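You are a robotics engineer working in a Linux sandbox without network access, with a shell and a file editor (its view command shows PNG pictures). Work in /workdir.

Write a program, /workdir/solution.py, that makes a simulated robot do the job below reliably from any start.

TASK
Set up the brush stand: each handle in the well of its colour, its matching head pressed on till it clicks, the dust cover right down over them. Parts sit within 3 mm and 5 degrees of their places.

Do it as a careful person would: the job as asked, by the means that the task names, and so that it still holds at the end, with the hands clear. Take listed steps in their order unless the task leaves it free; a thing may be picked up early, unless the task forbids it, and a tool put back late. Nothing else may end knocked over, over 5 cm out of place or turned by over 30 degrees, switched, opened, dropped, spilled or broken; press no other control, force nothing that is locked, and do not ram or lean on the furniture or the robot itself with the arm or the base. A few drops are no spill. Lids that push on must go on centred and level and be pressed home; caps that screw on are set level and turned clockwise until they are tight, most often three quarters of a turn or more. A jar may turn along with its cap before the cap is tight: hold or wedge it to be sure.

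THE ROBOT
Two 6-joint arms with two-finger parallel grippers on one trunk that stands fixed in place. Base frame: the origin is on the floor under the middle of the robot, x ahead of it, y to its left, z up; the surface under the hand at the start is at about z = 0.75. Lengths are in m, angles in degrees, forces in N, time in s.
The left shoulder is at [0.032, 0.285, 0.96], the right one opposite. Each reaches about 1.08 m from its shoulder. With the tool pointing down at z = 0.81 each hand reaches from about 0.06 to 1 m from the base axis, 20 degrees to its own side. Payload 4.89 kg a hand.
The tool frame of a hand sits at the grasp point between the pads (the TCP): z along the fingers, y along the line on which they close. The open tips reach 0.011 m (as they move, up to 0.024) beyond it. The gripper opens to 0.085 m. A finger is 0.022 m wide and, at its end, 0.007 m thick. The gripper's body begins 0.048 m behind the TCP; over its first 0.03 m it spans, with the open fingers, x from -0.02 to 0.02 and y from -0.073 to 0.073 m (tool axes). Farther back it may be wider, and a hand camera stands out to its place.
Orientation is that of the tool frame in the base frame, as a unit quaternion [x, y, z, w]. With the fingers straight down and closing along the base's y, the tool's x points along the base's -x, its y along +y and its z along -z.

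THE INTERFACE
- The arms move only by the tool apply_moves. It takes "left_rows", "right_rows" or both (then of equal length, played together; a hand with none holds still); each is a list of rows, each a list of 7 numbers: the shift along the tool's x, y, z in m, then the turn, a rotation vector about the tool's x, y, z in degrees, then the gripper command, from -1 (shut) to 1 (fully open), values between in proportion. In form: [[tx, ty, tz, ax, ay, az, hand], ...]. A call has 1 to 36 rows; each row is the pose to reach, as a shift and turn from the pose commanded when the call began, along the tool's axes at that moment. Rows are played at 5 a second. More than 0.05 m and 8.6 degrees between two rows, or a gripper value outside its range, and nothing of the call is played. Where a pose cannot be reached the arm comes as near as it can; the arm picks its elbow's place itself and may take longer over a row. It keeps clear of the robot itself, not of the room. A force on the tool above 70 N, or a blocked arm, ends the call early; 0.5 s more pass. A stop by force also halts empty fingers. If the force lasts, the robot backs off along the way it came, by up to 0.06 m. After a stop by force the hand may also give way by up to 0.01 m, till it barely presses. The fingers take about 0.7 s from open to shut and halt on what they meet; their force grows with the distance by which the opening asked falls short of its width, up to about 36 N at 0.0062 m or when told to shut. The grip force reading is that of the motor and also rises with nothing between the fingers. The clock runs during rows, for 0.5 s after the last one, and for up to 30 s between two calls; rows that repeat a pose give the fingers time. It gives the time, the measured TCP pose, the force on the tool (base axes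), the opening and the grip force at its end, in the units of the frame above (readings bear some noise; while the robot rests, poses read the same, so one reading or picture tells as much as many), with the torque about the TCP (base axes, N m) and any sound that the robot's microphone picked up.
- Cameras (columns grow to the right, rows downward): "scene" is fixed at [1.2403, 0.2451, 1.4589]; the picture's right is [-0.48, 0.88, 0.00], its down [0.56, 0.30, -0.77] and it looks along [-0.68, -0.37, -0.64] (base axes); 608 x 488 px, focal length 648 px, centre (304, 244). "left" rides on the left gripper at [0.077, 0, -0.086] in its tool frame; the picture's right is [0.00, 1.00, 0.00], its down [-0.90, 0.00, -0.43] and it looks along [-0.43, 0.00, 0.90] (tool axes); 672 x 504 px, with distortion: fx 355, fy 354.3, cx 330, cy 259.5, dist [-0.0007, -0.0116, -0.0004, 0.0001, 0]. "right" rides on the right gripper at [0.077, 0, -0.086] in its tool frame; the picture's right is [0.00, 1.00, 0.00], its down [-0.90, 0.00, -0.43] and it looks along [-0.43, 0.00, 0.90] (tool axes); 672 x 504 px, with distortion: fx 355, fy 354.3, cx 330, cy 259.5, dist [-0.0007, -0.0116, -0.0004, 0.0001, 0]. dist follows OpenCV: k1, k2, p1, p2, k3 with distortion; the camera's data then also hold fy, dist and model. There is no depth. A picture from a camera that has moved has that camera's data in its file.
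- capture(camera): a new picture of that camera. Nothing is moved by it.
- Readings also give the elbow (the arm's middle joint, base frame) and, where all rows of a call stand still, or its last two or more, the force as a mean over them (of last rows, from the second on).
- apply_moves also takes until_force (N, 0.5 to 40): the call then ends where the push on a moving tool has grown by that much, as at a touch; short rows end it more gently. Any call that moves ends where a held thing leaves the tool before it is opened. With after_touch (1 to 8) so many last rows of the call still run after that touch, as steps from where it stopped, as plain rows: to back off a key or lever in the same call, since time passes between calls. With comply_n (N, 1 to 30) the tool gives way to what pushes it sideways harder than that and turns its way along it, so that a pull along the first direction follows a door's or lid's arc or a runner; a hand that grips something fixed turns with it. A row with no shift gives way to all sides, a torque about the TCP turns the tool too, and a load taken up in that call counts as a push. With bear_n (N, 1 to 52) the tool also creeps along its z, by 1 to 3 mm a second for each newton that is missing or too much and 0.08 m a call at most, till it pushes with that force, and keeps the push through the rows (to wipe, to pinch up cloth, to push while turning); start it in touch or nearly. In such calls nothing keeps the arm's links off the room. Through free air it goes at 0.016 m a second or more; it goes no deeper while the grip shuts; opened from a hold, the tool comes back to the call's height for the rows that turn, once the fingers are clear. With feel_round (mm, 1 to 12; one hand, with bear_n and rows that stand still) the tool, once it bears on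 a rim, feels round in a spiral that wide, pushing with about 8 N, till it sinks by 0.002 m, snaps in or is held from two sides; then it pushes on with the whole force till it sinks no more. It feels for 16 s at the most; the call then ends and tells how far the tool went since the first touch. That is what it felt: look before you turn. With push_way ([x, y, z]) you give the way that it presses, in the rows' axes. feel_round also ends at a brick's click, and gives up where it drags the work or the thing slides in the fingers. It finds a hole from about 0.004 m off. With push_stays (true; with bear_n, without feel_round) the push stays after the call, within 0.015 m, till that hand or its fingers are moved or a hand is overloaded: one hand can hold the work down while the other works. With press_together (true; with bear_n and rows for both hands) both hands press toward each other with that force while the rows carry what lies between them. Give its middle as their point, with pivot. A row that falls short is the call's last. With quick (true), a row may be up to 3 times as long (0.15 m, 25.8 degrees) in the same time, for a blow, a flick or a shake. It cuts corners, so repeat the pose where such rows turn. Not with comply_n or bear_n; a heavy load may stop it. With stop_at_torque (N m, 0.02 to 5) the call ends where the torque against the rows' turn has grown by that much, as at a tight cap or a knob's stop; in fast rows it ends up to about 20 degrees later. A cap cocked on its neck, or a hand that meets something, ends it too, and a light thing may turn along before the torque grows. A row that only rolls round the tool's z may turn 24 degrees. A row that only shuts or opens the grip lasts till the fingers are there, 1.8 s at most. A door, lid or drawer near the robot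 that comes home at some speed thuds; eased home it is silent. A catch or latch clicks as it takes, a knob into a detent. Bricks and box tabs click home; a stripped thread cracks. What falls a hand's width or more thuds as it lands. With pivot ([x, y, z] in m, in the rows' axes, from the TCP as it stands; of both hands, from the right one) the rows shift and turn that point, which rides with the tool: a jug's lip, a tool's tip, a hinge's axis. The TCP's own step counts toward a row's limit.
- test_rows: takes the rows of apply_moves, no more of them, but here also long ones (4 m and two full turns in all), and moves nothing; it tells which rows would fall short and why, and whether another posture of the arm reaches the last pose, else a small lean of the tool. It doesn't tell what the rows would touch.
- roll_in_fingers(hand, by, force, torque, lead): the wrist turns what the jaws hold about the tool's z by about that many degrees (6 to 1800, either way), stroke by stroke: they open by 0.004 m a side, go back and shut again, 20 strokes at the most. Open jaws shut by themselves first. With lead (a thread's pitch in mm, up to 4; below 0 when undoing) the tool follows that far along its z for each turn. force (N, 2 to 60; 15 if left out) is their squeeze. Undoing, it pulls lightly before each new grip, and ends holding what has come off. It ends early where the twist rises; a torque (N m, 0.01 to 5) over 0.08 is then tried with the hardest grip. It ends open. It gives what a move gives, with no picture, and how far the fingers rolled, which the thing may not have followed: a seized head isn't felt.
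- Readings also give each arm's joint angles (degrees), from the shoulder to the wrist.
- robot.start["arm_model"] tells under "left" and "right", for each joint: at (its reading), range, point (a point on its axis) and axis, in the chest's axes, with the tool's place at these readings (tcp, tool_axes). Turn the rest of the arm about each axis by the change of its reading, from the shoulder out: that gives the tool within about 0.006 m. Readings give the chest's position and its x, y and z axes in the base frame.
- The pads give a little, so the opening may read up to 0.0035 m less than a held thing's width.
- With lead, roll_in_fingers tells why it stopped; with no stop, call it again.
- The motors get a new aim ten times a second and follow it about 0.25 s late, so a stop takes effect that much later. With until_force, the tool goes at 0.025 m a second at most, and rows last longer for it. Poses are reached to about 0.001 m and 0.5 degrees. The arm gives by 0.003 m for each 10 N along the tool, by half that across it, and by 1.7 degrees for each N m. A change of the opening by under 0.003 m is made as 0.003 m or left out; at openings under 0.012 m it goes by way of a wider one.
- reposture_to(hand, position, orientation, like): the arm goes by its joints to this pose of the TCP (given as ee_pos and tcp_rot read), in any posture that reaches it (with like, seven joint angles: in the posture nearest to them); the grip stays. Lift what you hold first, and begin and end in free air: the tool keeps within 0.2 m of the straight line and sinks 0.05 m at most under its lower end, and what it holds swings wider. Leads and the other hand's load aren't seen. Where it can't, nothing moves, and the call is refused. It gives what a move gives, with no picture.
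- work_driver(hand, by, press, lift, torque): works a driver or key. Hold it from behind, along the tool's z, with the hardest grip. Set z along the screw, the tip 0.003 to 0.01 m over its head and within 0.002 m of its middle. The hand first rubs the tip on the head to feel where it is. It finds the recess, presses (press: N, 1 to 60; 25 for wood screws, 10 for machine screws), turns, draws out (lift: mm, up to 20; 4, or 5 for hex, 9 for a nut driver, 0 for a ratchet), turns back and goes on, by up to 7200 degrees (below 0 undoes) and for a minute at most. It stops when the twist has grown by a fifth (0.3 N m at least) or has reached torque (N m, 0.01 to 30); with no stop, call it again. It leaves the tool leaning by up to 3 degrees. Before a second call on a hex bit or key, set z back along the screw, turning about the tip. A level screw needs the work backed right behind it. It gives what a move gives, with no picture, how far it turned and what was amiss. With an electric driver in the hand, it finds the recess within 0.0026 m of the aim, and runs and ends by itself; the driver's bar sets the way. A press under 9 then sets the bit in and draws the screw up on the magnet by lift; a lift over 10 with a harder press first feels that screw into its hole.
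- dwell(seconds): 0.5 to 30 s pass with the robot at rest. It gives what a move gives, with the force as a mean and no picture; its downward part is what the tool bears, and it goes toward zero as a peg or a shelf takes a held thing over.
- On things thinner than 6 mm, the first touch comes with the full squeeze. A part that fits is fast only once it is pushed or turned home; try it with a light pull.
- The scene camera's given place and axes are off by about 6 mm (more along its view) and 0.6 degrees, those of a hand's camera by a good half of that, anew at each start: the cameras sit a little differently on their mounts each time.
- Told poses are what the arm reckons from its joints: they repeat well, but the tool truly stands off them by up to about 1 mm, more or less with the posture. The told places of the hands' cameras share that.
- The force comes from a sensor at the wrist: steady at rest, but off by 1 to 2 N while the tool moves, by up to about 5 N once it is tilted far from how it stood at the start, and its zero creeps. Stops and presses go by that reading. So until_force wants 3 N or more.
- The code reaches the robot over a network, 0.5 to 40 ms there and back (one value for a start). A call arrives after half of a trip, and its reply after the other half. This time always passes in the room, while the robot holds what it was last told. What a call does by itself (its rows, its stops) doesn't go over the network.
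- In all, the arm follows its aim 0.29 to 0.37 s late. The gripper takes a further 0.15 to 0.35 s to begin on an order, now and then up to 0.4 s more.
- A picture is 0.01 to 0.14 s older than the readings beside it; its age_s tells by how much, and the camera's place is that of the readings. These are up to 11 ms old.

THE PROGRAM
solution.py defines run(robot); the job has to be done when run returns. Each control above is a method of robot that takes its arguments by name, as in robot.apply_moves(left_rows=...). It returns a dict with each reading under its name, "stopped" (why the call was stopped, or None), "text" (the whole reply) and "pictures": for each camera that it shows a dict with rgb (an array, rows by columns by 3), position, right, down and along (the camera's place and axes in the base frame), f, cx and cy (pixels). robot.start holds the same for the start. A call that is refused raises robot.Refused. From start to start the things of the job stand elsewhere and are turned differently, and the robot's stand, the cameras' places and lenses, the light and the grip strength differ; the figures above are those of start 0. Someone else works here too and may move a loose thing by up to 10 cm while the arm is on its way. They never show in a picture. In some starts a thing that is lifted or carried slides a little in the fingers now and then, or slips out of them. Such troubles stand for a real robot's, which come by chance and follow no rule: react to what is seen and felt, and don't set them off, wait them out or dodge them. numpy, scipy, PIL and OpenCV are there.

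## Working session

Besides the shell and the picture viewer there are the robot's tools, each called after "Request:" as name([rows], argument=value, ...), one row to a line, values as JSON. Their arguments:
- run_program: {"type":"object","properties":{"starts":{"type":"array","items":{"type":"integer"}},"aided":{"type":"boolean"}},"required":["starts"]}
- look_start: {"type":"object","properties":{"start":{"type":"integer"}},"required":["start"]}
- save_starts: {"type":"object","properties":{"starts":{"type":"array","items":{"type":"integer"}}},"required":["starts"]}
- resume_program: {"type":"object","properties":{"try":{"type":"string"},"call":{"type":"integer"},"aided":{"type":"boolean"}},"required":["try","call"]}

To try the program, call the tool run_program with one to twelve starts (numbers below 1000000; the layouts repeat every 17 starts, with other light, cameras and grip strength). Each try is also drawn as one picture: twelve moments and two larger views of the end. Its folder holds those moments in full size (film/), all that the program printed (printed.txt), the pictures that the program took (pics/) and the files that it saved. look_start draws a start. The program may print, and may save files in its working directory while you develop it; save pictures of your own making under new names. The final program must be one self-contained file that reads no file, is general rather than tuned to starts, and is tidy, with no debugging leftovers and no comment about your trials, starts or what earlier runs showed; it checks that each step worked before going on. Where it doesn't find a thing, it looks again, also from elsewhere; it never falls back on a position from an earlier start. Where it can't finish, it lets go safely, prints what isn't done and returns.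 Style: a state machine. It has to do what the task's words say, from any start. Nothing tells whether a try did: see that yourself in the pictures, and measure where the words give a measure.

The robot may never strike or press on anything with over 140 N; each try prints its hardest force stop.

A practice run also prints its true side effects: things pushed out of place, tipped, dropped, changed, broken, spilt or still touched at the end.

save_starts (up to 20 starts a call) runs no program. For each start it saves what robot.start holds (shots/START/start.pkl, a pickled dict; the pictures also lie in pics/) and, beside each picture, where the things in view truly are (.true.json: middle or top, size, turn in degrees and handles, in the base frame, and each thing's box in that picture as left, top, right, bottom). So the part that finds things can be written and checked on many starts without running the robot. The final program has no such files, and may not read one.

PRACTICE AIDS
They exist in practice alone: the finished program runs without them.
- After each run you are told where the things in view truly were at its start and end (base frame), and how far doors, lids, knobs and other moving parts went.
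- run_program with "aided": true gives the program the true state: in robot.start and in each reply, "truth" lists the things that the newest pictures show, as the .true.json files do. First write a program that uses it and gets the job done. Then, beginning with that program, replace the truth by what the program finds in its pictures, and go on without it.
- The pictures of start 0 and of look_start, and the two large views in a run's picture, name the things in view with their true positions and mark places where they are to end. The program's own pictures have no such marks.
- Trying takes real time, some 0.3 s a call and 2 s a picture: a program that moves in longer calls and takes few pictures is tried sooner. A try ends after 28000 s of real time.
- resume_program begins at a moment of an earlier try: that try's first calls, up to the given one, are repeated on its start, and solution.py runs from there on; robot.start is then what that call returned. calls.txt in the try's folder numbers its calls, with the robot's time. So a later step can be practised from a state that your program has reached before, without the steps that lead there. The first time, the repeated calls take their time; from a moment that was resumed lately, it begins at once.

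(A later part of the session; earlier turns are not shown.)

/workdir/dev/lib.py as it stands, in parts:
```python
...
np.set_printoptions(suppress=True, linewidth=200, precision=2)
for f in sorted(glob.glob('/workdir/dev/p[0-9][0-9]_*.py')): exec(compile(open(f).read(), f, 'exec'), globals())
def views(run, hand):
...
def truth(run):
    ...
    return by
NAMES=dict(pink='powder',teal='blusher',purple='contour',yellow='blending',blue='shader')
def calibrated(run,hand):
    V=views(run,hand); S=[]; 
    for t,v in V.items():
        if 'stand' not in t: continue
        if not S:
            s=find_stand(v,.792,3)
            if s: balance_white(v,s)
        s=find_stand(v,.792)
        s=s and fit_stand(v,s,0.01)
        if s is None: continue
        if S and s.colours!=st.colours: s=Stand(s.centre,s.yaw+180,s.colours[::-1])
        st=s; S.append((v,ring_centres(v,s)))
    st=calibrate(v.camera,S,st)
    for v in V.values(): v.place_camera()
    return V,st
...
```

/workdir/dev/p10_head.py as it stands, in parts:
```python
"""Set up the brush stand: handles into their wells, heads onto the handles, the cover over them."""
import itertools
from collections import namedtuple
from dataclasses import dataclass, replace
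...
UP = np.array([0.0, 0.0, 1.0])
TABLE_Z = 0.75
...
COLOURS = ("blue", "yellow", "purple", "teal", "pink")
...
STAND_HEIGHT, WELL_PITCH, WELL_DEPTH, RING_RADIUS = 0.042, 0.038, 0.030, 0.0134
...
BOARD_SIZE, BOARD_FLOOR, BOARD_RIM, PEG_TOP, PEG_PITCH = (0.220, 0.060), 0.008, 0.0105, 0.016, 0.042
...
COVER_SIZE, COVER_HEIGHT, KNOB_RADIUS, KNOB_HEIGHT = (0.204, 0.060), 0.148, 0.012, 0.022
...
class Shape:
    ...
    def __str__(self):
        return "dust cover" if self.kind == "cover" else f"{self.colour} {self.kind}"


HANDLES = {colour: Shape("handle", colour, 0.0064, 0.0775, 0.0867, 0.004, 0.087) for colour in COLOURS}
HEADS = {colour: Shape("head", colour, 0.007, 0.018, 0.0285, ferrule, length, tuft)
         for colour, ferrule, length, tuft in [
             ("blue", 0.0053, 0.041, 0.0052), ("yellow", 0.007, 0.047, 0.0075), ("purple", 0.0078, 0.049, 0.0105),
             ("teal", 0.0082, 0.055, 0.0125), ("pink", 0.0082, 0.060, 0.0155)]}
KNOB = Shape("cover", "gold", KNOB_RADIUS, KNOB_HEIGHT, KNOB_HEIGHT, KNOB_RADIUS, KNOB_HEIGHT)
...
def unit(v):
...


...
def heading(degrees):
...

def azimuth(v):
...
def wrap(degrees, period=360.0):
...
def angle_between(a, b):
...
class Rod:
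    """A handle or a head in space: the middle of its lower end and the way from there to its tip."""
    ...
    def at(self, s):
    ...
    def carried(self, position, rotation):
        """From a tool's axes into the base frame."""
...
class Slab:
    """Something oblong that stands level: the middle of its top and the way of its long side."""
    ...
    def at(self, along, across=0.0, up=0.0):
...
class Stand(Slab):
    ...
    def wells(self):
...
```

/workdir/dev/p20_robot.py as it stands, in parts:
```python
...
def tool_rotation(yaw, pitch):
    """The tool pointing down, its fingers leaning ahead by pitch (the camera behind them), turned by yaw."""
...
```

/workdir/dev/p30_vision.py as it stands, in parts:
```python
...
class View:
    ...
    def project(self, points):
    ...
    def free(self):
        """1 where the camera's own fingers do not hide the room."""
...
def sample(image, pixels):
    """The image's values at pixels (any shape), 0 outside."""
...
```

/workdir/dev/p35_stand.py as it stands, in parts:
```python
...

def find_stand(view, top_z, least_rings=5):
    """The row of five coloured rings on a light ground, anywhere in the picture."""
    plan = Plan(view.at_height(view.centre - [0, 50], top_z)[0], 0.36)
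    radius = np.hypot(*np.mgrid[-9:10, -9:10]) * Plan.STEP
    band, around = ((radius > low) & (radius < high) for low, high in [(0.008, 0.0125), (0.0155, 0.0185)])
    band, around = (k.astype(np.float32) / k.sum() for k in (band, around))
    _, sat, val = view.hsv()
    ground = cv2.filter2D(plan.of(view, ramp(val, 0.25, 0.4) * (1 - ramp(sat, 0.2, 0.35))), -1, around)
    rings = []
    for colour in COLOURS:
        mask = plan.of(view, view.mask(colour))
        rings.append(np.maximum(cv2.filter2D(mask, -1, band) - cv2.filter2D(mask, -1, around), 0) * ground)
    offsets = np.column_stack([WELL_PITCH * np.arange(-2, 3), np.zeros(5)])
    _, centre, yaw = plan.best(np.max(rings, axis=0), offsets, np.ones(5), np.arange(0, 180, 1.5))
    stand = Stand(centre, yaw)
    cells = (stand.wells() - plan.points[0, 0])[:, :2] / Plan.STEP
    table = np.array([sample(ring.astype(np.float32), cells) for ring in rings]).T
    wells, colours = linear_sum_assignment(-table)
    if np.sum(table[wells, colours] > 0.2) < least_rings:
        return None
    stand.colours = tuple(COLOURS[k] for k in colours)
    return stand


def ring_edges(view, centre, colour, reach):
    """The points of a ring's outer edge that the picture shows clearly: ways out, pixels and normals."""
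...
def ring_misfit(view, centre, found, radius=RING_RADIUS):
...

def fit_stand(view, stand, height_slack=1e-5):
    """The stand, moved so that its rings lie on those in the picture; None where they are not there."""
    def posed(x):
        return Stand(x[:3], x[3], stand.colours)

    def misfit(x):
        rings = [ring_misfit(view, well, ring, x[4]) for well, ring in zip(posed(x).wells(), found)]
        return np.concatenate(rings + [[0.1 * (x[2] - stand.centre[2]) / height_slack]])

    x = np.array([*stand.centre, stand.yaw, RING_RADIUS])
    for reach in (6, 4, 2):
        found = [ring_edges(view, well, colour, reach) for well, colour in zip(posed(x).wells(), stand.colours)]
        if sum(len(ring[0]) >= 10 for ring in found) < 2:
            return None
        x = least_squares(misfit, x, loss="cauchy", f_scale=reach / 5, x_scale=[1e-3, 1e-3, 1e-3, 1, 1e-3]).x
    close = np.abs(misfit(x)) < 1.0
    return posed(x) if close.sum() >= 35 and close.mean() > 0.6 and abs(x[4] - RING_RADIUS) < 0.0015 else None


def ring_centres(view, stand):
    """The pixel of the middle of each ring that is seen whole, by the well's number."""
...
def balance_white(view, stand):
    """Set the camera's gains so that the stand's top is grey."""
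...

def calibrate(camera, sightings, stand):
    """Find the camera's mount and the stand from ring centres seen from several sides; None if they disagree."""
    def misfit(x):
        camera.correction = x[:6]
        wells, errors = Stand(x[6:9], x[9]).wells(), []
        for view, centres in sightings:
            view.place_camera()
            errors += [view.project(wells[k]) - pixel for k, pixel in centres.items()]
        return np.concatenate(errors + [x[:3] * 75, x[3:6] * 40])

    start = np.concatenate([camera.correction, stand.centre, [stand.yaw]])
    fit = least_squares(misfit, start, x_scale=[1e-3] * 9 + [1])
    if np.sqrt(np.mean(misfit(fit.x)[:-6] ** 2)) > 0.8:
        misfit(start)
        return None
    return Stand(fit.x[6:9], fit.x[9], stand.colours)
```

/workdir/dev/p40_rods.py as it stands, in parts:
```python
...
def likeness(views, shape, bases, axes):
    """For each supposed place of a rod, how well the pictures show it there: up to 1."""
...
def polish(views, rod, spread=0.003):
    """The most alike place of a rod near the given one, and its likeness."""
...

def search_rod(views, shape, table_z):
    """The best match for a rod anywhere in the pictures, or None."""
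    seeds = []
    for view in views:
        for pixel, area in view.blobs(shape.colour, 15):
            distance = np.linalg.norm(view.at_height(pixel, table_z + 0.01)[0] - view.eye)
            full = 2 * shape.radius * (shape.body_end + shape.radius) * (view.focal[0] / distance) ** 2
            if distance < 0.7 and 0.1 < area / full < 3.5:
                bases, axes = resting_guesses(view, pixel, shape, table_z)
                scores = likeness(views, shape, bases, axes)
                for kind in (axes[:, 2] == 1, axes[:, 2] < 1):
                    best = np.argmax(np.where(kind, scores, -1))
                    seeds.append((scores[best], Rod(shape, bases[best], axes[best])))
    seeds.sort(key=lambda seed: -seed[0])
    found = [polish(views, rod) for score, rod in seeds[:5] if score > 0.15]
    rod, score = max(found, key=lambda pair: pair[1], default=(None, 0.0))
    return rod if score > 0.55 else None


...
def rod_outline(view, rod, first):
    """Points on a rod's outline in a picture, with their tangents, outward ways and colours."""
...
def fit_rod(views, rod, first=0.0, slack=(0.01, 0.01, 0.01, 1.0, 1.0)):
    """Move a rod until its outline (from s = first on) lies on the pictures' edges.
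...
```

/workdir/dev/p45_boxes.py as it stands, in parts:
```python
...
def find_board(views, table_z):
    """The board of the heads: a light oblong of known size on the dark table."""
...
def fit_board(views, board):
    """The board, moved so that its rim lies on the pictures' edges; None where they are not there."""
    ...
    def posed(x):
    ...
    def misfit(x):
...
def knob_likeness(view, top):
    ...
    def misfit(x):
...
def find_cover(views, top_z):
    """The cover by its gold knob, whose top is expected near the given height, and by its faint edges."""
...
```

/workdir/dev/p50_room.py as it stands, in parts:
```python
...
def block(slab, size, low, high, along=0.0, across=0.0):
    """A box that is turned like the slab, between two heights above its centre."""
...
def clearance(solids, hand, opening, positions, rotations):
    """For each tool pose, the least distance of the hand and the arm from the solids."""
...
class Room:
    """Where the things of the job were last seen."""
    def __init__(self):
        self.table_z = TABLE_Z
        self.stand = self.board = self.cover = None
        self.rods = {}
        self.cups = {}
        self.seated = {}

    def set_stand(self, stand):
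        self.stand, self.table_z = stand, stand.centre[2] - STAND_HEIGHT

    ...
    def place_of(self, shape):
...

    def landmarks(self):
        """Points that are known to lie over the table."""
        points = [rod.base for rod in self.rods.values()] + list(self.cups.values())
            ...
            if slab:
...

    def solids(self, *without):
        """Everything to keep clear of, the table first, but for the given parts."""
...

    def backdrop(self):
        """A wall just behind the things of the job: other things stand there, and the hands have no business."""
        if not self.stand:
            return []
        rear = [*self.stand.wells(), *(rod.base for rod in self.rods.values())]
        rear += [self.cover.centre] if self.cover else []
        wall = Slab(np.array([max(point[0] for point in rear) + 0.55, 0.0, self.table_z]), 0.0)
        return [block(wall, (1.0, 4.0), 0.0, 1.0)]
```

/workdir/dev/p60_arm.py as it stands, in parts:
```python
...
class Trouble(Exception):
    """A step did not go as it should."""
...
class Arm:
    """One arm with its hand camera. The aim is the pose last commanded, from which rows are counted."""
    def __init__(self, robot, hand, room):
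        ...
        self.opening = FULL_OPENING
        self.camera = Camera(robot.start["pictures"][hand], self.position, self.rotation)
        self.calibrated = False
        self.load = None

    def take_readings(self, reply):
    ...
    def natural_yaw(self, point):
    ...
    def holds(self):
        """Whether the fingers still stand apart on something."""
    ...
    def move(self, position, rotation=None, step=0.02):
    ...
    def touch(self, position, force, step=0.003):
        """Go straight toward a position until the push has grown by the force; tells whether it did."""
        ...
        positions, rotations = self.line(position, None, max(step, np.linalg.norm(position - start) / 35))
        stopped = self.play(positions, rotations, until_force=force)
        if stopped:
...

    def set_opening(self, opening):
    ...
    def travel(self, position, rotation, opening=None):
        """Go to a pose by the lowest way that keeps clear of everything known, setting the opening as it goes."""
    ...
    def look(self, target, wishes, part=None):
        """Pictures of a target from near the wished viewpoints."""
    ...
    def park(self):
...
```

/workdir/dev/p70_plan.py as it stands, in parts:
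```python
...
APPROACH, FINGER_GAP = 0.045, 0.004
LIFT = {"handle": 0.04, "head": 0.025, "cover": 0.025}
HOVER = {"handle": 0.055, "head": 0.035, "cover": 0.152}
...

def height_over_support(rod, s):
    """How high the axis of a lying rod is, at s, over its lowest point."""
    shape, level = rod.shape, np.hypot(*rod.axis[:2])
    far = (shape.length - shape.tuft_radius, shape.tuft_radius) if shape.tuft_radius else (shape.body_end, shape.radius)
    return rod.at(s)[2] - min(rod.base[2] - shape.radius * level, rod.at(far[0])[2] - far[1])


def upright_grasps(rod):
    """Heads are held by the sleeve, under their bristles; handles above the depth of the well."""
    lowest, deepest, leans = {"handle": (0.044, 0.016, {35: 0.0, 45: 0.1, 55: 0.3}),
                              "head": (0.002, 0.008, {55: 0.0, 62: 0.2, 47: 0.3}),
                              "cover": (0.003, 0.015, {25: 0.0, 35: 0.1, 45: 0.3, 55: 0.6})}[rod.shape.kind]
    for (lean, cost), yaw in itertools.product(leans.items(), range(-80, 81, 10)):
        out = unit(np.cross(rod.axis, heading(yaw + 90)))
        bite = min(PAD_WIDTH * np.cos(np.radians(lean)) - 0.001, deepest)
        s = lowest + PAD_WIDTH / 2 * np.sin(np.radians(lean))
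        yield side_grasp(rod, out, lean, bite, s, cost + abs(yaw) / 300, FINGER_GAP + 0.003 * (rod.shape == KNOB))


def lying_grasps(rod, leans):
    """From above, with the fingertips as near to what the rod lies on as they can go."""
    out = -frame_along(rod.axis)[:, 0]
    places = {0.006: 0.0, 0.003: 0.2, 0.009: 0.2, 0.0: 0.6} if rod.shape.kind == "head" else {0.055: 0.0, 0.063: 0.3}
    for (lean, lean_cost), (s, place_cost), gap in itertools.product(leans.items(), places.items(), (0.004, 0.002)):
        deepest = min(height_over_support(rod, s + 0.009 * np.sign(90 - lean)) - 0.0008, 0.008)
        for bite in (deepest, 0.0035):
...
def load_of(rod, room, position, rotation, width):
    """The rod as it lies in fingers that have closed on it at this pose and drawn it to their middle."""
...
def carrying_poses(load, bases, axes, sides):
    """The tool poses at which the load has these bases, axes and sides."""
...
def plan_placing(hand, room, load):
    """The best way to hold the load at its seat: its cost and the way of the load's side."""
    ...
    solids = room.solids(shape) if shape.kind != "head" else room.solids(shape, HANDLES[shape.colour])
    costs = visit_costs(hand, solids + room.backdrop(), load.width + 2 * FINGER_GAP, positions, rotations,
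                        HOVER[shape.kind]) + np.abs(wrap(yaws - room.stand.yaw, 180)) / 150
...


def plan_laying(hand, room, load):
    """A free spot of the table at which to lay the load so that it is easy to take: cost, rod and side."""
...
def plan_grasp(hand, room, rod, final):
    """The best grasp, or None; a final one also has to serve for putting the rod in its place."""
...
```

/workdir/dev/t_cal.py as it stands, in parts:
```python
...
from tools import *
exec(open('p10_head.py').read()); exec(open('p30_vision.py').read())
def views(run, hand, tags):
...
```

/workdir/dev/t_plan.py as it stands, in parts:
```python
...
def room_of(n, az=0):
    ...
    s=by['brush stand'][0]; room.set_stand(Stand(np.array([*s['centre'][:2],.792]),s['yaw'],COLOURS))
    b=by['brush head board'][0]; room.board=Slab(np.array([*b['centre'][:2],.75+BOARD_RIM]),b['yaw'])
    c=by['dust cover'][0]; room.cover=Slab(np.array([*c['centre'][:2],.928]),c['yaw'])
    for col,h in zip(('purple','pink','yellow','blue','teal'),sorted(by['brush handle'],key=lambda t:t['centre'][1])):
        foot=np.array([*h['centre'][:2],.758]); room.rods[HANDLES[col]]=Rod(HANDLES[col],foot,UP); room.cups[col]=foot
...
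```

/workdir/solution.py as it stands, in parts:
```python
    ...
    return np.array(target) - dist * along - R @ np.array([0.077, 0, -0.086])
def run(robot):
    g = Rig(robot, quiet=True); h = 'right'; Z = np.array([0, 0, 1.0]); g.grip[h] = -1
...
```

```bash
cd /workdir/dev && python3 - <<'E'
import re
def sub(f,a,b):
    s=open(f).read(); assert s.count(a)==1,(f,a,s.count(a)); open(f,'w').write(s.replace(a,b))
sub('p10_head.py','from collections import namedtuple','from collections import Counter, namedtuple')
# stand: canonical direction, multi-view fit, spotting, prior in calibration
sub('p35_stand.py','''    stand.colours = tuple(COLOURS[k] for k in colours)
    return stand
''','''    if colours[0] > colours[-1]:
        yaw, colours = yaw + 180, colours[::-1]
    return Stand(centre, yaw, tuple(COLOURS[k] for k in colours))
''')
sub('p35_stand.py','def find_stand(view, top_z, least_rings=5):','def find_stand(view, top_z, least_rings):')
sub('p35_stand.py','''    stand = Stand(centre, yaw)
    cells = (stand.wells() -''','''    cells = (Stand(centre, yaw).wells() -''')
sub('p35_stand.py','''def fit_stand(view, stand, height_slack=1e-5):
    """The stand, moved so that its rings lie on those in the picture; None where they are not there."""''','''def fit_stand(views, stand, height_slack=1e-5):
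    """The stand, moved so that its rings lie on those in the pictures; None where they are not there."""''')
sub('p35_stand.py','''        rings = [ring_misfit(view, well, ring, x[4]) for well, ring in zip(posed(x).wells(), found)]
''','''        wells = posed(x).wells()
        rings = [ring_misfit(view, wells[k], ring, x[4]) for view, k, ring in found]
''')
sub('p35_stand.py','''        found = [ring_edges(view, well, colour, reach) for well, colour in zip(posed(x).wells(), stand.colours)]
        if sum(len(ring[0]) >= 10 for ring in found) < 2:''','''        found = [(view, k, ring_edges(view, well, stand.colours[k], reach))
                 for view in views for k, well in enumerate(posed(x).wells())]
        if len({k for _, k, ring in found if len(ring[0]) >= 10}) < 2:''')
sub('p35_stand.py','''def calibrate(camera, sightings, stand):
    """Find the camera's mount and the stand from ring centres seen from several sides; None if they disagree."""''','''def spot_stand(view, top_z):
    """The stand in a picture of a camera whose mount and white balance are not yet known, or None."""
    gain, stand = view.camera.gain, find_stand(view, top_z, 3)
    if stand:
        balance_white(view, stand)
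        stand = find_stand(view, top_z, 5)
    stand = stand and fit_stand([view], stand, 0.01)
    if not stand:
        view.camera.gain = gain
        view.maps.clear()
    return stand


def calibrate(camera, sightings, stand, stand_slack):
    """Find the camera's mount and the stand from ring centres seen from several sides; None if they disagree."""''')
sub('p35_stand.py','[x[:3] * 75, x[3:6] * 40])','[x[:3] * 75, x[3:6] * 40, 0.5 * (x[6:9] - stand.centre) / stand_slack])')
sub('p35_stand.py','misfit(fit.x)[:-6]','misfit(fit.x)[:-9]')
# rods: last known place as a seed, settling
sub('p40_rods.py','''def search_rod(views, shape, table_z):
    """The best match for a rod anywhere in the pictures, or None."""
    seeds = []
''','''def search_rod(views, shape, table_z, last=None):
    """The best match for a rod, where it was last seen or else anywhere in the pictures, or None."""
    if last:
        rod, score = polish(views, last, 0.002)
        if score > 0.65:
            return rod
    seeds = [(1.0, last)] if last else []
''')
s=open('p40_rods.py').read()
s+='''

def height_over_support(rod, s):
    """How high the axis of a lying rod is, at s, over its lowest point."""
    shape, level = rod.shape, np.hypot(*rod.axis[:2])
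    far = (shape.length - shape.tuft_radius, shape.tuft_radius) if shape.tuft_radius else (shape.body_end, shape.radius)
    return rod.at(s)[2] - min(rod.base[2] - shape.radius * level, rod.at(far[0])[2] - far[1])


def measure_rod(views, rod, table_z):
    """The exact place of a resting rod that is roughly known, or None. What nearly stands, stands plumb."""
    first = 0.036 * (rod.shape.kind == "handle" and rod.upright)
    fit = fit_rod(views, rod, first)
    if fit is None:
        return None
    rod, middle = fit[0], (first + rod.shape.body_end) / 2
    if angle_between(rod.axis, UP) < (6 if rod.shape.kind == "head" else 1.5):
        plumb = Rod(rod.shape, rod.at(middle) - middle * UP, UP)
        return (fit_rod(views, plumb, first, (0.01, 0.01, 0.01, 1e-4, 1e-4)) or fit)[0]
    if not rod.upright:
        gaps = rod.base[2] - height_over_support(rod, 0.0) - table_z - np.array([0.0, BOARD_FLOOR])
        gap = gaps[np.argmin(np.abs(gaps))]
        rod.base = rod.base - (gap < 0.002) * gap * UP
    return rod
'''
open('p40_rods.py','w').write(s)
s=open('p70_plan.py').read()
a=s.index('def height_over_support'); b=s.index('def upright_grasps')
open('p70_plan.py','w').write(s[:a]+s[b:])
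# room: ceiling
sub('p50_room.py','''        self.seated = {}

''','''        self.seated = {}
        self.unseen_height = 0.0

''')
sub('p50_room.py','''    def backdrop(self):
        """A wall just behind the things of the job: other things stand there, and the hands have no business."""
        if not self.stand:
            return []
        rear = [*self.stand.wells(), *(rod.base for rod in self.rods.values())]
        rear += [self.cover.centre] if self.cover else []
        wall = Slab(np.array([max(point[0] for point in rear) + 0.55, 0.0, self.table_z]), 0.0)
        return [block(wall, (1.0, 4.0), 0.0, 1.0)]
''','''    def bounds(self):
        """Where the hands have no business: among things not yet found, and behind the things of the job."""
        bounds = [block(Slab(self.table_z * UP, 0.0), (4.0, 4.0), -1.0, self.unseen_height)]
        if self.stand:
            rear = [*self.stand.wells(), *(rod.base for rod in self.rods.values())]
            rear += [self.cover.centre] if self.cover else []
            wall = Slab(np.array([max(point[0] for point in rear) + 0.55, 0.0, self.table_z]), 0.0)
            bounds.append(block(wall, (1.0, 4.0), 0.0, 1.0))
        return bounds
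''')
for f in ('p60_arm.py','p70_plan.py'):
    s=open(f).read().replace('backdrop()','bounds()'); open(f,'w').write(s)
E
cat > p80_job.py <<'E'


# ---------------------------------------------------------------- the job

STAGES = (list(HANDLES.values()), list(HEADS.values()), [KNOB])
STANDING_HEIGHT = {"handle": 0.10, "head": 0.07, "cover": 0.19}
ENTRY = {"handle": WELL_DEPTH, "head": 0.0095, "cover": WELL_DEPTH}
MOST_SETBACKS, MOST_SETBACKS_WITH_A_PART = 40, 10


def search_offsets(spacing, ahead, aside, count):
    """Spots of a honeycomb around the aim, the likeliest first, given how far off it may be each way."""
    spots = np.array([(a + b / 2, b * 0.866) for a, b in itertools.product(range(-6, 7), repeat=2)]) * spacing
    return spots[np.argsort(np.linalg.norm(spots / [ahead, aside], axis=1), kind="stable")[:count]]


class Job:
    """The state machine. Each state is a method that does one step, checks it and returns the next state."""

    def __init__(self, robot):
        self.robot = robot
        self.room = Room()
        self.arms = [Arm(robot, hand, self.room) for hand in MIRROR]
        self.arm = self.arms[0]
        self.part = None
        self.final = True
        self.views = []
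        self.hints = []
        self.inspected = set()
        self.setbacks = Counter()

    def run(self):
        state = self.overview
        while state:
            try:
                state = state()
            except (Trouble, self.robot.Refused) as trouble:
                print(f"Setback: {trouble}")
                self.setbacks[self.part] += 1
                state = self.give_up if self.hopeless() else self.recover

    def hopeless(self):
        return (self.setbacks[self.part] >= MOST_SETBACKS_WITH_A_PART
                or sum(self.setbacks.values()) >= MOST_SETBACKS)

    def use(self, arm):
        """Give one arm the room to work in."""
        for other in self.arms:
            if other is not arm:
                other.park()
        self.arm = arm

    def missing(self):
        return [shape for stage in STAGES for shape in stage if self.room.place_of(shape) is None]

    def notice(self, views, shape):
        """Look for a part in the pictures and note its place; tells whether it was seen."""
        room = self.room
        if shape == KNOB:
            cover = find_cover(views, room.table_z + BOARD_FLOOR + COVER_HEIGHT + KNOB_HEIGHT)
            room.cover = cover or room.cover
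            return bool(cover)
        rod = search_rod(views, shape, room.table_z, room.rods.get(shape))
        if rod is None:
            return False
        exact = measure_rod(views, rod, room.table_z)
        room.rods[shape] = rod = exact or rod
        if shape.kind == "handle" and rod.upright and abs(rod.base[2] - room.table_z - BOARD_FLOOR) < 0.003:
            room.cups[shape] = rod.base
        return bool(exact)

    def notice_board(self, views):
        room = self.room
        room.board = (room.board and fit_board(views, room.board)) or find_board(views, room.table_z) or room.board

    def lose(self, shape, place):
        """Forget where a part was, and look for it near the place first."""
        self.hints.insert(0, np.array([*place[:2], self.room.table_z + 0.02]))
        self.room.rods.pop(shape, None)
        self.room.seated.pop(shape, None)
        if shape == KNOB:
            self.room.cover = None

    # ------------------------------------------------------------ states: looking

    def overview(self):
        """From high up, find the stand and the cover, which is the tallest thing to keep clear of."""
        room = self.room
        room.unseen_height = STANDING_HEIGHT["cover"]
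        for arm, x in itertools.product(self.arms, (0.6, 0.68, 0.5)):
            self.use(arm)
            views, stand = [], None
            for y in (-0.1, 0.15, -0.3, 0.3):
                arm.travel(np.array([x, y, 1.12]) * MIRROR[arm.hand], tool_rotation(0.0, 10.0), 0.03)
                views.append(arm.view())
                if not stand and (stand := spot_stand(views[-1], TABLE_Z + STAND_HEIGHT)):
                    room.set_stand(stand)
                    for view in views:
                        view.maps.clear()
                if stand and any(self.notice([view], KNOB) for view in reversed(views)):
                    room.unseen_height = STANDING_HEIGHT["handle"]
                    return self.calibrate
        raise Trouble("the stand and the cover are not in sight")

    def calibrate(self):
        """Learn how each hand's camera is mounted, from the stand's rings."""
        room = self.room
        for arm in self.arms:
            if arm.calibrated:
                continue
            self.use(arm)
            yaw = arm.natural_yaw(room.stand.centre) / 2
            wishes = [(yaw + 55, 15, 0.22), (yaw, 0, 0.22), (yaw, 35, 0.21), (yaw - 45, 15, 0.22), (yaw, 10, 0.3)]
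            seen = [(view, stand) for view in arm.look(room.stand.centre, wishes)
                    if (stand := spot_stand(view, room.stand.centre[2]))]
            sightings = [(view, ring_centres(view, stand)) for view, stand in seen]
            known = any(other.calibrated for other in self.arms)
            stand = None
            if sum(len(centres) >= 3 for _, centres in sightings) >= 3:
                stand = calibrate(arm.camera, sightings, room.stand, 0.0008 if known else 0.1)
            if not stand or any(sighted.colours != stand.colours for _, sighted in seen):
                raise Trouble(f"the {arm.hand} camera's pictures of the stand do not agree")
            room.set_stand(stand)
            arm.calibrated = True
        return self.survey

    def survey(self):
        """Look over the table, spot by spot, until every part is found."""
        room = self.room
        sweep = [(-0.07, 0.27), (-0.09, -0.25), (-0.1, -0.42), (-0.12, 0.0), (-0.07, 0.45), (0.0, -0.2), (0.0, 0.15)]
        spots = self.hints[:2] + [room.stand.centre + [x, y, -0.02] for x, y in sweep]
        for spot in spots:
            if not self.missing():
                break
            room.unseen_height = max(STANDING_HEIGHT[shape.kind] for shape in self.missing())
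            self.use(self.arms[1] if spot[1] > (0.25 if self.arm is self.arms[0] else -0.05) else self.arms[0])
            yaw = self.arm.natural_yaw(spot) / 2
            views = self.arm.look(spot, [(yaw + 30, 35, 0.28), (yaw, 5, 0.28), (yaw - 30, 35, 0.28)])
            near_cover = room.cover and np.linalg.norm((room.cover.centre - spot)[:2]) < 0.15
            for shape in {*self.missing(), *[KNOB] * bool(near_cover)}:
                self.notice(views, shape)
            if not room.board:
                self.notice_board(views)
        if self.missing():
            raise Trouble("not in sight: " + ", ".join(map(str, self.missing())))
        room.unseen_height, self.hints = 0.0, []
        return self.choose

    def choose(self):
        """Pick the next part and the arm for it. A part that cannot be put in place as it lies is laid anew."""
        room = self.room
        for number, stage in enumerate(STAGES):
            waiting = [shape for shape in stage if shape not in room.seated]
            if waiting:
                break
            if number not in self.inspected:
                return self.inspect
        else:
            return self.finish
        for final in (True, False):
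            options = [(grasp.cost + 0.4 * (arm is not self.arm) + 0.6 * order + self.setbacks[shape], order, side)
                       for order, shape in enumerate(waiting) for side, arm in enumerate(self.arms)
                       if (grasp := plan_grasp(arm.hand, room, room.place_of(shape), final))]
            if options:
                _, order, side = min(options)
                self.part = waiting[order]
                self.use(self.arms[side])
                return self.locate
        self.part = waiting[self.setbacks.total() % len(waiting)]
        self.lose(self.part, room.place_of(self.part).base)
        raise Trouble(f"no way to take the {self.part}")

    def locate(self):
        """Look closely at the part and at what lies around it."""
        room, arm, shape = self.room, self.arm, self.part
        rod = room.place_of(shape)
        target = rod.at(shape.body_end * (0.75 if shape.kind == "handle" else 0.5))
        yaw = arm.natural_yaw(target) / 2 + 15 * (self.setbacks[shape] % 3 - 1) * bool(self.setbacks[shape])
        if shape == KNOB:
            wishes = [(yaw + 30, 15, 0.23), (yaw - 30, 28, 0.23)]
        elif rod.upright:
            wishes = [(yaw + 35, 40, 0.19), (yaw - 35, 40, 0.19)]
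        else:
            wishes = [(yaw + 50, 20, 0.17), (yaw, -10, 0.17), (yaw - 50, 20, 0.17)]
        self.views = arm.look(target, wishes, shape)
        if not self.notice(self.views, shape):
            self.lose(shape, rod.base)
            raise Trouble(f"the {shape} is not where it was seen")
        for other, neighbour in list(room.rods.items()):
            if other != shape and np.linalg.norm(neighbour.base - rod.base) < 0.1:
                self.notice(self.views, other)
        if shape.kind == "head" and not rod.upright:
            self.notice_board(self.views)
        if np.linalg.norm(room.place_of(shape).base - rod.base) > 0.03:
            return self.choose
        return self.take

    def inspect(self):
        """Check that every part that was put in place stands there."""
        room, arm = self.room, self.arm
        self.part = None
        yaw = arm.natural_yaw(room.stand.centre) / 2
        if KNOB in room.seated:
            views = arm.look(room.cover.centre, [(yaw + 30, 15, 0.23), (yaw - 30, 28, 0.23)], KNOB)
            if not self.notice(views, KNOB):
                self.lose(KNOB, room.stand.centre)
                raise Trouble("the cover is not on the stand")
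            room.set_stand(fit_stand(views, room.stand) or room.stand)
            error = room.place_of(KNOB).base - room.seat(KNOB).base
            if np.linalg.norm(error) > 0.005:
                del room.seated[KNOB]
                raise Trouble("the cover is not right down")
        else:
            target = room.stand.centre + 0.035 * UP
            views = arm.look(target, [(yaw + 30, 40, 0.21), (yaw, 28, 0.23), (yaw - 30, 40, 0.21)])
            stand = fit_stand(views, room.stand)
            if not stand:
                return self.refind_stand
            room.set_stand(stand)
            for shape in list(room.seated):
                seat = room.seat(shape)
                rod = measure_rod(views, seat, room.table_z)
                error = rod.at(shape.body_end) - seat.at(shape.body_end) if rod else None
                if rod is None or np.linalg.norm(error) > 0.003:
                    self.lose(shape, seat.base)
                    raise Trouble(f"the {shape} is not in its place")
                if shape.kind == "handle":
                    room.seated[shape] = room.seated[shape] + 0.5 * error * [1, 1, 0]
        self.inspected = {number for number, stage in enumerate(STAGES) if set(stage) <= set(room.seated)}
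        return self.choose

    def refind_stand(self):
        """The stand has been moved: find it again."""
        room, arm = self.room, self.arm
        yaw = arm.natural_yaw(room.stand.centre) / 2
        for wishes in ([(yaw, -10, 0.3), (yaw + 30, 5, 0.3)], [(yaw - 30, 15, 0.35), (yaw, 28, 0.35)]):
            views = arm.look(room.stand.centre, wishes)
            for view in views:
                stand = find_stand(view, room.stand.centre[2], 4)
                if stand and stand.colours == room.stand.colours and (stand := fit_stand(views, stand)):
                    room.set_stand(stand)
                    return self.carry if arm.load else self.choose
        raise Trouble("the stand is not in sight")

    # ------------------------------------------------------------ states: handling

    def take(self):
        """Close the fingers on the part and lift it."""
        room, arm, shape = self.room, self.arm, self.part
        rod = room.place_of(shape)
        grasp = plan_grasp(arm.hand, room, rod, True)
        self.final = grasp is not None
        grasp = grasp or plan_grasp(arm.hand, room, rod, False)
        if grasp is None:
            raise Trouble(f"the {arm.hand} hand has no way to take the {shape}")
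        back = -APPROACH * grasp.rotation[:, 2]
        arm.travel(grasp.position + back, grasp.rotation, grasp.opening)
        view = arm.view()
        if has_left(view, rod):
            raise Trouble(f"the {shape} has been moved")
        self.notice(self.views + [view], shape)
        s = (grasp.position - rod.base) @ rod.axis - 0.01
        shift, rod = room.place_of(shape).at(s) - rod.at(s), room.place_of(shape)
        if np.linalg.norm(shift) > 0.004:
            raise Trouble(f"the {shape} is not where it seemed to be")
        if arm.touch(grasp.position + shift, 5.0, 0.005):
            if np.linalg.norm(arm.position - grasp.position - shift) > 0.003:
                raise Trouble(f"the fingers met something on their way to the {shape}")
            arm.move(arm.aim + 0.0007 * UP)
        arm.set_opening(0.0)
        if not -0.0045 < arm.width - grasp.width < 0.0035:
            raise Trouble(f"the fingers closed to {arm.width * 1000:.1f} mm, which is not the {shape}")
        arm.load = load_of(rod, room, arm.position, arm.rotation, arm.width)
        room.pick_up(shape)
        self.views = [arm.view()]
        arm.move(arm.aim + LIFT[shape.kind] * UP, step=0.008)
        return self.carry if self.final else self.lay_down

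    def carry(self):
        """Bring the part over its seat, and see that the stand is still there."""
        room, arm, shape = self.room, self.arm, self.part
        cost, side = plan_placing(arm.hand, room, arm.load)
        if not np.isfinite(cost):
            return self.lay_down
        arm.travel(*carrying_poses(arm.load, room.seat(shape).base + HOVER[shape.kind] * UP, UP, side))
        view = arm.view()
        stand = fit_stand([view], room.stand)
        if not stand:
            return self.refind_stand if shape != KNOB else self.put_in
        moved = np.linalg.norm(stand.wells() - room.stand.wells(), axis=1).max()
        if shape.kind == "handle" or moved > 0.002:
            room.set_stand(stand)
        return self.carry if moved > 0.004 else self.put_in

    def put_in(self):
        """Lower the part, feeling for the way in, and press it home."""
        room, arm, shape = self.room, self.arm, self.part
        seat, entry = room.seat(shape), ENTRY[shape.kind]
        side = arm.aim_rotation @ arm.load.side
        side = unit(side * [1, 1, 0]) if shape != KNOB else heading(room.stand.yaw) * np.sign(side @ heading(room.stand.yaw))
        position, rotation = carrying_poses(arm.load, seat.base, UP, side)
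        spacing, force, sunk = {"handle": (0.0015, 5.0, 0.005), "head": (0.0018, 6.0, 0.0013),
                                "cover": (0.0025, 4.0, 0.006)}[shape.kind]
        for ahead, aside in search_offsets(spacing, 1.7, 1.0, 13):
            aim = position + ahead * np.cross(side, UP) + aside * side
            arm.move(aim + (entry + 0.006) * UP, rotation)
            arm.touch(aim - 0.003 * UP, force, 0.001 if shape.kind == "head" else 0.002)
            if (arm.position - position)[2] < entry - sunk and self.press_home(aim):
                room.seated[shape] = np.zeros(3)
                self.inspected.discard(next(number for number, stage in enumerate(STAGES) if shape in stage))
                return self.let_go
            arm.move(np.array([*arm.aim[:2], position[2] + entry + 0.006]))
        raise Trouble(f"the {shape} does not go in")

    def press_home(self, aim):
        """Push a part that has found its way in; tells whether it is home."""
        arm, kind = self.arm, self.part.kind
        if kind == "head":
            for force in (22.0, 32.0):
                if "snap" not in arm.text:
                    arm.touch(aim - 0.02 * UP, force, 0.001)
            return "snap" in arm.text
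        if (arm.position - aim)[2] > 0.003:
            arm.touch(aim - 0.006 * UP, 10.0, 0.002)
        return kind == "handle" or (arm.position - aim)[2] < 0.006

    def lay_down(self):
        """Lay the part on a free spot of the table."""
        arm = self.arm
        cost, rod, side = plan_laying(arm.hand, self.room, arm.load)
        if not np.isfinite(cost):
            raise Trouble(f"no free spot for the {self.part}")
        position, rotation = carrying_poses(arm.load, rod.base, rod.axis, side)
        arm.travel(position + 0.025 * UP, rotation)
        if arm.touch(position - 0.003 * UP, 4.0, 0.002):
            arm.move(arm.aim + 0.0005 * UP)
        return self.let_go

    def let_go(self):
        """Open the fingers and draw them back."""
        arm = self.arm
        self.room.put_down(arm.load, arm.position, arm.rotation)
        width, arm.load = arm.load.width, None
        arm.set_opening(width + 2 * FINGER_GAP + 0.001)
        arm.move(arm.aim - APPROACH * arm.aim_rotation[:, 2], step=0.01)
        return self.choose

    # ------------------------------------------------------------ states: trouble and the end

    def recover(self):
        """Get the hand into a known state, then go on with whatever is next."""
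        arm = self.arm
        if arm.load and not arm.holds():
            self.lose(self.part, arm.position)
            arm.load = None
        if arm.load:
            arm.move(arm.aim + 0.02 * UP)
            return self.lay_down if self.part != KNOB else self.carry
        if arm.opening == 0:
            arm.set_opening(arm.width + 2 * FINGER_GAP)
        if arm.clearance(arm.aim[None], arm.aim_rotation[None], self.room.solids())[0] < 0.015:
            arm.move(arm.aim - 0.03 * arm.aim_rotation[:, 2], step=0.01)
        if not all(other.calibrated for other in self.arms):
            return self.overview
        return self.survey

    def give_up(self):
        """Put down what is held, and say what is left."""
        try:
            if self.arm.load and self.arm.holds() and self.part != KNOB:
                self.lay_down()()
            self.finish()
        except (Trouble, self.robot.Refused) as trouble:
            print(f"Could not clear the hands: {trouble}")

    def finish(self):
        for arm in self.arms:
            arm.park()
        left = [str(shape) for stage in STAGES for shape in stage if shape not in self.room.seated]
        print("Not in place: " + ", ".join(left) if left else "The brush stand is set up.")


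def run(robot):
    Job(robot).run()
E
python3 - <<'E'
def sub(f,a,b):
    s=open(f).read(); assert s.count(a)==1,(f,a,s.count(a)); open(f,'w').write(s.replace(a,b))
import os; os.chdir('/workdir/dev')
sub('p50_room.py','''    def landmarks(self):''','''    def pick_up(self, shape):
        self.rods.pop(shape, None)
        if shape == KNOB:
            self.cover = None

    def put_down(self, load, position, rotation):
        rod = load.rod.carried(position, rotation)
        if rod.shape == KNOB:
            self.cover = Slab(rod.at(KNOB_HEIGHT), azimuth(rotation @ load.side))
        elif rod.shape not in self.seated:
            self.rods[rod.shape] = rod

    def landmarks(self):''')
s=open('p45_boxes.py').read()
s+='''

def has_left(view, rod):
    """Whether a picture shows that a part is no longer in its place."""
    if rod.shape == KNOB:
        return knob_likeness(view, rod.at(KNOB_HEIGHT)) < 0.25
    points = rod_outline(view, rod, 0.0)[0]
    if len(points) < 20 or np.sum(sample(view.free(), view.project(points)) > 0.99) < 20:
        return False
    return likeness([view, view], rod.shape, rod.base[None], rod.axis[None])[0] < 0.4
'''
open('p45_boxes.py','w').write(s)
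E
cat > dev_tail.py <<'E'


# ================= development only =================
import pickle, time, traceback
np.set_printoptions(suppress=True, linewidth=200, precision=1)
_LOG = []
_REC = dict(views=[], calls=[])
def _log(*a):
    _LOG.append(" ".join(str(x) for x in a))
def _mm(v): return np.round(np.asarray(v, float) * 1000, 1)
_NAMES = dict(pink='powder', teal='blusher', purple='contour', yellow='blending', blue='shader')

class _Spy:
    def __init__(self, robot):
        self.r, self.start, self.Refused = robot, robot.start, robot.Refused
        self.n, self.t, self.job, self.truth, self.state, self.pics = 0, 0, None, {}, '', 0
        self.track(robot.start.get("truth"))
    def track(self, truth):
        if not truth: return
        job = self.job
        arm = job and job.arm
        held = arm and arm.load and arm.load.rod.shape
        handles = [t for t in truth if t['name'] == 'brush handle']
        keyed = {t['name']: t for t in truth if t['name'] != 'brush handle'}
        old = {k: v for k, v in self.truth.items() if k.startswith('handle#')}
        if handles and not old and len(handles) == 5:
            for c, t in zip(('purple', 'pink', 'yellow', 'blue', 'teal'), sorted(handles, key=lambda t: t['centre'][1])): keyed['handle#' + c] = t
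        elif handles and old:
            ks = list(old)
            ref = [arm.load.rod.carried(arm.position, arm.rotation).at(.0435) if held and held.kind == 'handle' and k == 'handle#' + held.colour else np.array(old[k]['centre']) for k in ks]
            d = np.array([[np.linalg.norm(r - t['centre']) ** .5 for t in handles] for r in ref])
            for i, j in zip(*linear_sum_assignment(d)): keyed[ks[i]] = handles[j]
        for k, t in keyed.items():
            o = self.truth.get(k)
            if held and k == _key(held):
                rod = arm.load.rod.carried(arm.position, arm.rotation)
                c = rod.at(held.length / 2) if held != KNOB else rod.at(KNOB_HEIGHT - .085)
                e = arm.rotation.T @ (t['centre'] - c); w = t['centre'] - c
                cur = (e, t['tilt'] - angle_between(rod.axis, UP))
                last = getattr(self, 'inhand', None)
                if last is None or last[0] is not arm.load or np.linalg.norm(last[1][0] - e) > .0016 or abs(last[1][1] - cur[1]) > 1.6:
                    yaw = f" yaw {wrap(t['yaw'] - azimuth(arm.rotation @ arm.load.side), 180):.1f}" if held == KNOB else ''
                    _log(f"    [{self.n}] TRUE in hand: tool {_mm(e)} world {_mm(w)} tilt {t['tilt']} (thought {angle_between(rod.axis, UP):.0f}){yaw}")
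                    self.inhand = (arm.load, cur)
                self.truth[k] = t
            elif o is None: self.truth[k] = t
            elif np.linalg.norm(np.subtract(o['centre'], t['centre'])) > .0019 or abs(o['tilt'] - t['tilt']) > 2:
                _log(f"    [{self.n}] TRUE MOVED {k}: by {_mm(np.subtract(t['centre'], o['centre']))} to {t['centre']} yaw {o['yaw']}->{t['yaw']} tilt {o['tilt']}->{t['tilt']}" + (f" tcp {arm.position.round(3).tolist()}" if arm else ''))
                self.truth[k] = t
    def apply_moves(self, **kw):
        self.n += 1
        o = self.r.apply_moves(**kw)
        self.t = o['time_s']
        hand = 'left' if 'left_rows' in kw else 'right'
        arm = next(a for a in self.job.arms if a.hand == hand); arm.take_readings(o)
        heard = [l for l in o['text'].split('\n') if 'heard' in l]
        _REC['calls'].append(dict(n=self.n, kw=kw, o={k: v for k, v in o.items() if k != 'pictures'}))
        if heard or (o['stopped'] and 'until_force' not in kw): _log(f"    [{self.n}] {o['stopped']} {heard}")
        if 'until_force' in kw and self.state in ('put_in', 'lay_down') and arm.load:
            rod = arm.load.rod.carried(arm.position, arm.rotation); seat = self.job.room.seat(rod.shape)
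            _log(f"    [{self.n}] touch {kw['until_force']}: {'stop' if o['stopped'] else 'free'} off seat {_mm(rod.base - seat.base)} F {np.array(o[hand + '_force'])} w {arm.width * 1000:.1f}")
        self.track(o.get('truth'))
        return o
    def capture(self, **kw):
        self.n += 1
        o = self.r.capture(**kw)
        self.track(o.get('truth'))
        return o

def _key(shape):
    return 'dust cover' if shape == KNOB else 'handle#' + shape.colour if shape.kind == 'handle' else _NAMES[shape.colour] + ' brush head'

def _wrap_state(name):
    f = getattr(Job, name)
    def g(self, *a):
        spy = self.robot; spy.state = name; t0 = time.process_time()
        if name not in ('choose', 'let_go'): _log(f"[{spy.n}] t={spy.t:.0f} {name} {self.part or ''} {self.arm.hand[0]}")
        try:
            return f(self, *a)
        except Exception as e:
            _log(f"    [{spy.n}] !! {type(e).__name__}: {e}"); raise
        finally:
            if time.process_time() - t0 > 8: _log(f"    cpu {time.process_time() - t0:.0f}")
            if name == 'calibrate':
                for arm in self.arms: _log('    cam', arm.hand, _mm(arm.camera.correction[:3]), np.degrees(arm.camera.correction[3:]).round(2).tolist())
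    setattr(Job, name, g)
for _n in _STATES: _wrap_state(_n)

_view = Arm.view
def _rec_view(self):
    v = _view(self); spy = self.robot; job = spy.job
    _REC['views'].append(dict(n=spy.n, hand=self.hand, position=v.position, rotation=v.rotation, opening=v.opening, focal=v.focal, centre=v.centre, dist=v.dist,
        state=spy.state, part=job.part and (job.part.kind, job.part.colour), truth=dict(spy.truth),
        load=self.load and (self.load.rod.base, self.load.rod.axis, self.load.side, self.load.width),
        stand=job.room.stand and (job.room.stand.centre, job.room.stand.yaw, job.room.stand.colours),
        rods={(s.kind, s.colour): (r.base, r.axis) for s, r in job.room.rods.items()}, seated=[(s.kind, s.colour) for s in job.room.seated],
        cups={s.colour: c for s, c in job.room.cups.items()},
        board=job.room.board and (job.room.board.centre, job.room.board.yaw), cover=job.room.cover and (job.room.cover.centre, job.room.cover.yaw)))
    return v
Arm.view = _rec_view

_notice = Job.notice
def _log_notice(self, views, shape):
    ok = _notice(self, views, shape); rod = self.room.place_of(shape); t = self.robot.truth.get(_key(shape))
    if shape == self.part or self.robot.state in ('survey', 'overview'):
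        if rod is not None and (ok or shape == self.part):
            c = rod.at(shape.length / 2) if shape != KNOB else rod.at(KNOB_HEIGHT - .085)
            err = f"err {_mm(c - t['centre'])} tilt {angle_between(rod.axis, UP):.0f}/{t['tilt']}" if t else f"at {c.round(3).tolist()} tilt {angle_between(rod.axis, UP):.0f}"
            if shape == self.part or not t or np.linalg.norm(c - t['centre']) > .003:
                _log(f"    {'saw' if ok else 'NOT seen'} {shape} {err}" + (f" az {azimuth(rod.axis):.0f}" if not rod.upright else '') + (f" yaw {self.room.cover.yaw:.1f}/{t and t['yaw']}" if shape == KNOB else ''))
    return ok
Job.notice = _log_notice

_set_stand = Room.set_stand
def _log_set_stand(self, stand):
    old = self.stand; _set_stand(self, stand); t = _SPY[0].truth.get('brush stand')
    d = old and np.linalg.norm(stand.wells() - old.wells(), axis=1).max()
    if not old or d > .0008 or _SPY[0].state == 'calibrate':
        _log(f"    stand {'change ' + str(_mm(stand.centre - old.centre)) + f' {wrap(stand.yaw - old.yaw):.2f}' if old else stand.colours}" + (f" err {_mm(stand.centre - t['centre'] - .021 * UP)} {wrap(stand.yaw - t['yaw'], 180):.1f}" if t else ''))
Room.set_stand = _log_set_stand
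_SPY = []

def run(robot):
    spy = _Spy(robot); _SPY[:] = [spy]; _LOG.clear(); _REC['views'].clear(); _REC['calls'].clear(); t0 = time.time()
    job = Job(spy); spy.job = job
    try:
        job.run()
    except Exception:
        _log(traceback.format_exc()); print("CRASH", traceback.format_exc()[-600:])
    finally:
        _log(f"end calls {spy.n} pics {len(_REC['views'])} t={spy.t:.0f} real {time.time() - t0:.0f} cpu {time.process_time():.0f}")
        _REC['cameras'] = {a.hand: vars(a.camera) for a in job.arms}
        open('log.txt', 'w').write("\n".join(_LOG) + "\n")
        pickle.dump(_REC, open('rec.pkl', 'wb'))
E
cat > build.py <<'E'
import glob, re, sys
src=''.join(open(f).read() for f in sorted(glob.glob('/workdir/dev/p[0-9][0-9]_*.py')))
if 'final' not in sys.argv:
    job=src[src.index('# ------------------------------------------------------------ states'):src.index('def run(robot)')]
    states=[n for n,a in re.findall(r'^    def (\w+)\((self)\):',job,re.M)]
    src+=f'\n\n_STATES = {states}\n'+open('/workdir/dev/dev_tail.py').read()
compile(src,'solution.py','exec')
open('/workdir/solution.py','w').write(src); print(len(src.splitlines()),'lines')
E
python3 build.py; python3 -m pyflakes /workdir/solution.py 2>&1 | head; sed -i 's/s=find_stand(v,.792)$/s=find_stand(v,.792,5)/; s/fit_stand(v,s,0.01)/fit_stand([v],s,0.01)/; s/calibrate(v.camera,S,st)/calibrate(v.camera,S,st,.1)/' lib.py
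```

```text
1897 lines
python3.13: No module named pyflakes
```

Request:
run_program(starts=[0], aided=true)

```text
start 0: the program ran to its end; ended at 47 s after 26 calls; force stops 0; side effects: none; picture: runs/008_start0/film.png
truly, at the start (base frame, m): brush stand middle [0.846, -0.128, 0.771], turned -91.0 degrees; brush handle middle [0.733, 0.1, 0.801], turned 98.0 degrees; brush handle middle [0.715, 0.224, 0.801], turned 98.0 degrees; brush handle middle [0.739, 0.058, 0.801], turned 98.0 degrees; brush handle middle [0.727, 0.141, 0.801], turned 98.0 degrees; brush handle middle [0.721, 0.183, 0.801], turned 98.0 degrees; dust cover middle [0.816, 0.154, 0.843], turned 98.0 degrees; powder brush head middle [0.717, -0.306, 0.788], turned 102.0 degrees; blusher brush head middle [0.743, -0.43, 0.785], turned 102.0 degrees; contour brush head middle [0.726, -0.348, 0.782], turned 102.0 degrees; blending brush head middle [0.708, -0.265, 0.781], turned 102.0 degrees; shader brush head middle [0.734, -0.389, 0.778], turned 102.0 degrees; brush head board middle [0.726, -0.348, 0.758], turned -78.0 degrees; handle board middle [0.777, 0.148, 0.765], turned -82.0 degrees; brush pot middle [0.965, -0.275, 0.798], turned -90.0 degrees
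truly, at the end (base frame, m): brush stand middle [0.846, -0.128, 0.771], turned -91.0 degrees; brush handle middle [0.733, 0.1, 0.801], turned 98.0 degrees; brush handle middle [0.715, 0.224, 0.801], turned 98.0 degrees; brush handle middle [0.739, 0.058, 0.801], turned 98.0 degrees; brush handle middle [0.727, 0.141, 0.801], turned 98.0 degrees; brush handle middle [0.721, 0.183, 0.801], turned 98.0 degrees; dust cover middle [0.816, 0.154, 0.843], turned 98.0 degrees; powder brush head middle [0.717, -0.306, 0.788], turned 102.0 degrees; blusher brush head middle [0.743, -0.43, 0.785], turned 102.0 degrees; contour brush head middle [0.726, -0.348, 0.782], turned 102.0 degrees; blending brush head middle [0.708, -0.265, 0.781], turned 102.0 degrees; shader brush head middle [0.734, -0.389, 0.778], turned 102.0 degrees; handle board middle [0.777, 0.148, 0.765], turned -82.0 degrees; microfibre cloth middle [1.017, 0.193, 0.753], its own corners [[0.901, 0.301, 0.753], [0.907, 0.084, 0.754], [1.127, 0.089, 0.753], [1.121, 0.306, 0.754]], 100% lying open; swatch tile middle [0.995, -0.08, 0.757], turned -86.0 degrees; vanity tray middle [0.995, -0.08, 0.761], turned -90.0 degrees
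CRASH ne 1854, in _rec_view
    v = _view(self); spy = self.robot; job = spy.job
  File "solution.py", line 1067, in view
    picture = self.robot.capture(camera=self.hand)["pictures"][self.hand]
              ~~~~~~~~~~~~~~~~~~^^^^^^^^^^^^^^^^^^
  File "solution.py", line 1830, in capture
    self.track(o.get('truth'))
    ~~~~~~~~~~^^^^^^^^^^^^^^^^
  File "solution.py", line 1810, in track
    elif np.linalg.norm(np.subtract(o['centre'], t['centre'])) > .0019 or abs(o['tilt'] - t['tilt']) > 2:
                                                                              ~^^^^^^^^
KeyError: 'tilt'
```

```bash
cd /workdir/dev && sed -i "s/        keyed = {t\['name'\]: t for t in truth if t\['name'\] != 'brush handle'}/        keyed = {t['name']: {'tilt': 0, 'yaw': 0, **t} for t in truth if t['name'] != 'brush handle' and 'centre' in t}/" dev_tail.py && python3 build.py && ls ../runs/008_start0 && cat ../runs/008_start0/log.txt | head -30
```

```text
1897 lines
calls.txt
film
film.png
log.txt
pics
printed.txt
rec.pkl
solution.py
[0] t=0 overview  r
    stand ('blue', 'yellow', 'purple', 'teal', 'pink') err [ 3.8 -3.3 -2.7] -0.2
    saw dust cover err [-2.9 -8.7  3.4] tilt 0/0 yaw 97.8/98.0
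[3] t=5 calibrate  r
    stand change [-3.5  3.1  3.6] -0.11 err [ 0.3 -0.2  0.9] -0.3
    stand change [ 0.2  0.2 -0.6] -0.02 err [ 0.5 -0.   0.3] -0.3
    cam right [ 4.3  3.  -3.2] [-0.06, -0.15, -0.01]
    cam left [-1.6 -1.5  3.5] [0.11, -0.25, -0.16]
[24] t=40 survey  l
    [26] !! KeyError: 'tilt'
Traceback (most recent call last):
  File "solution.py", line 1890, in run
    job.run()
    ~~~~~~~^^
  File "solution.py", line 1412, in run
    state = state()
  File "solution.py", line 1842, in g
    return f(self, *a)
  File "solution.py", line 1514, in survey
    views = self.arm.look(spot, [(yaw + 30, 35, 0.28), (yaw, 5, 0.28), (yaw - 30, 35, 0.28)])
  File "solution.py", line 1206, in look
    views.append(self.view())
                 ~~~~~~~~~^^
  File "solution.py", line 1854, in _rec_view
    v = _view(self); spy = self.robot; job = spy.job
  File "solution.py", line 1067, in view
    picture = self.robot.capture(camera=self.hand)["pictures"][self.hand]
              ~~~~~~~~~~~~~~~~~~^^^^^^^^^^^^^^^^^^
  File "solution.py", line 1830, in capture
    self.track(o.get('truth'))
```

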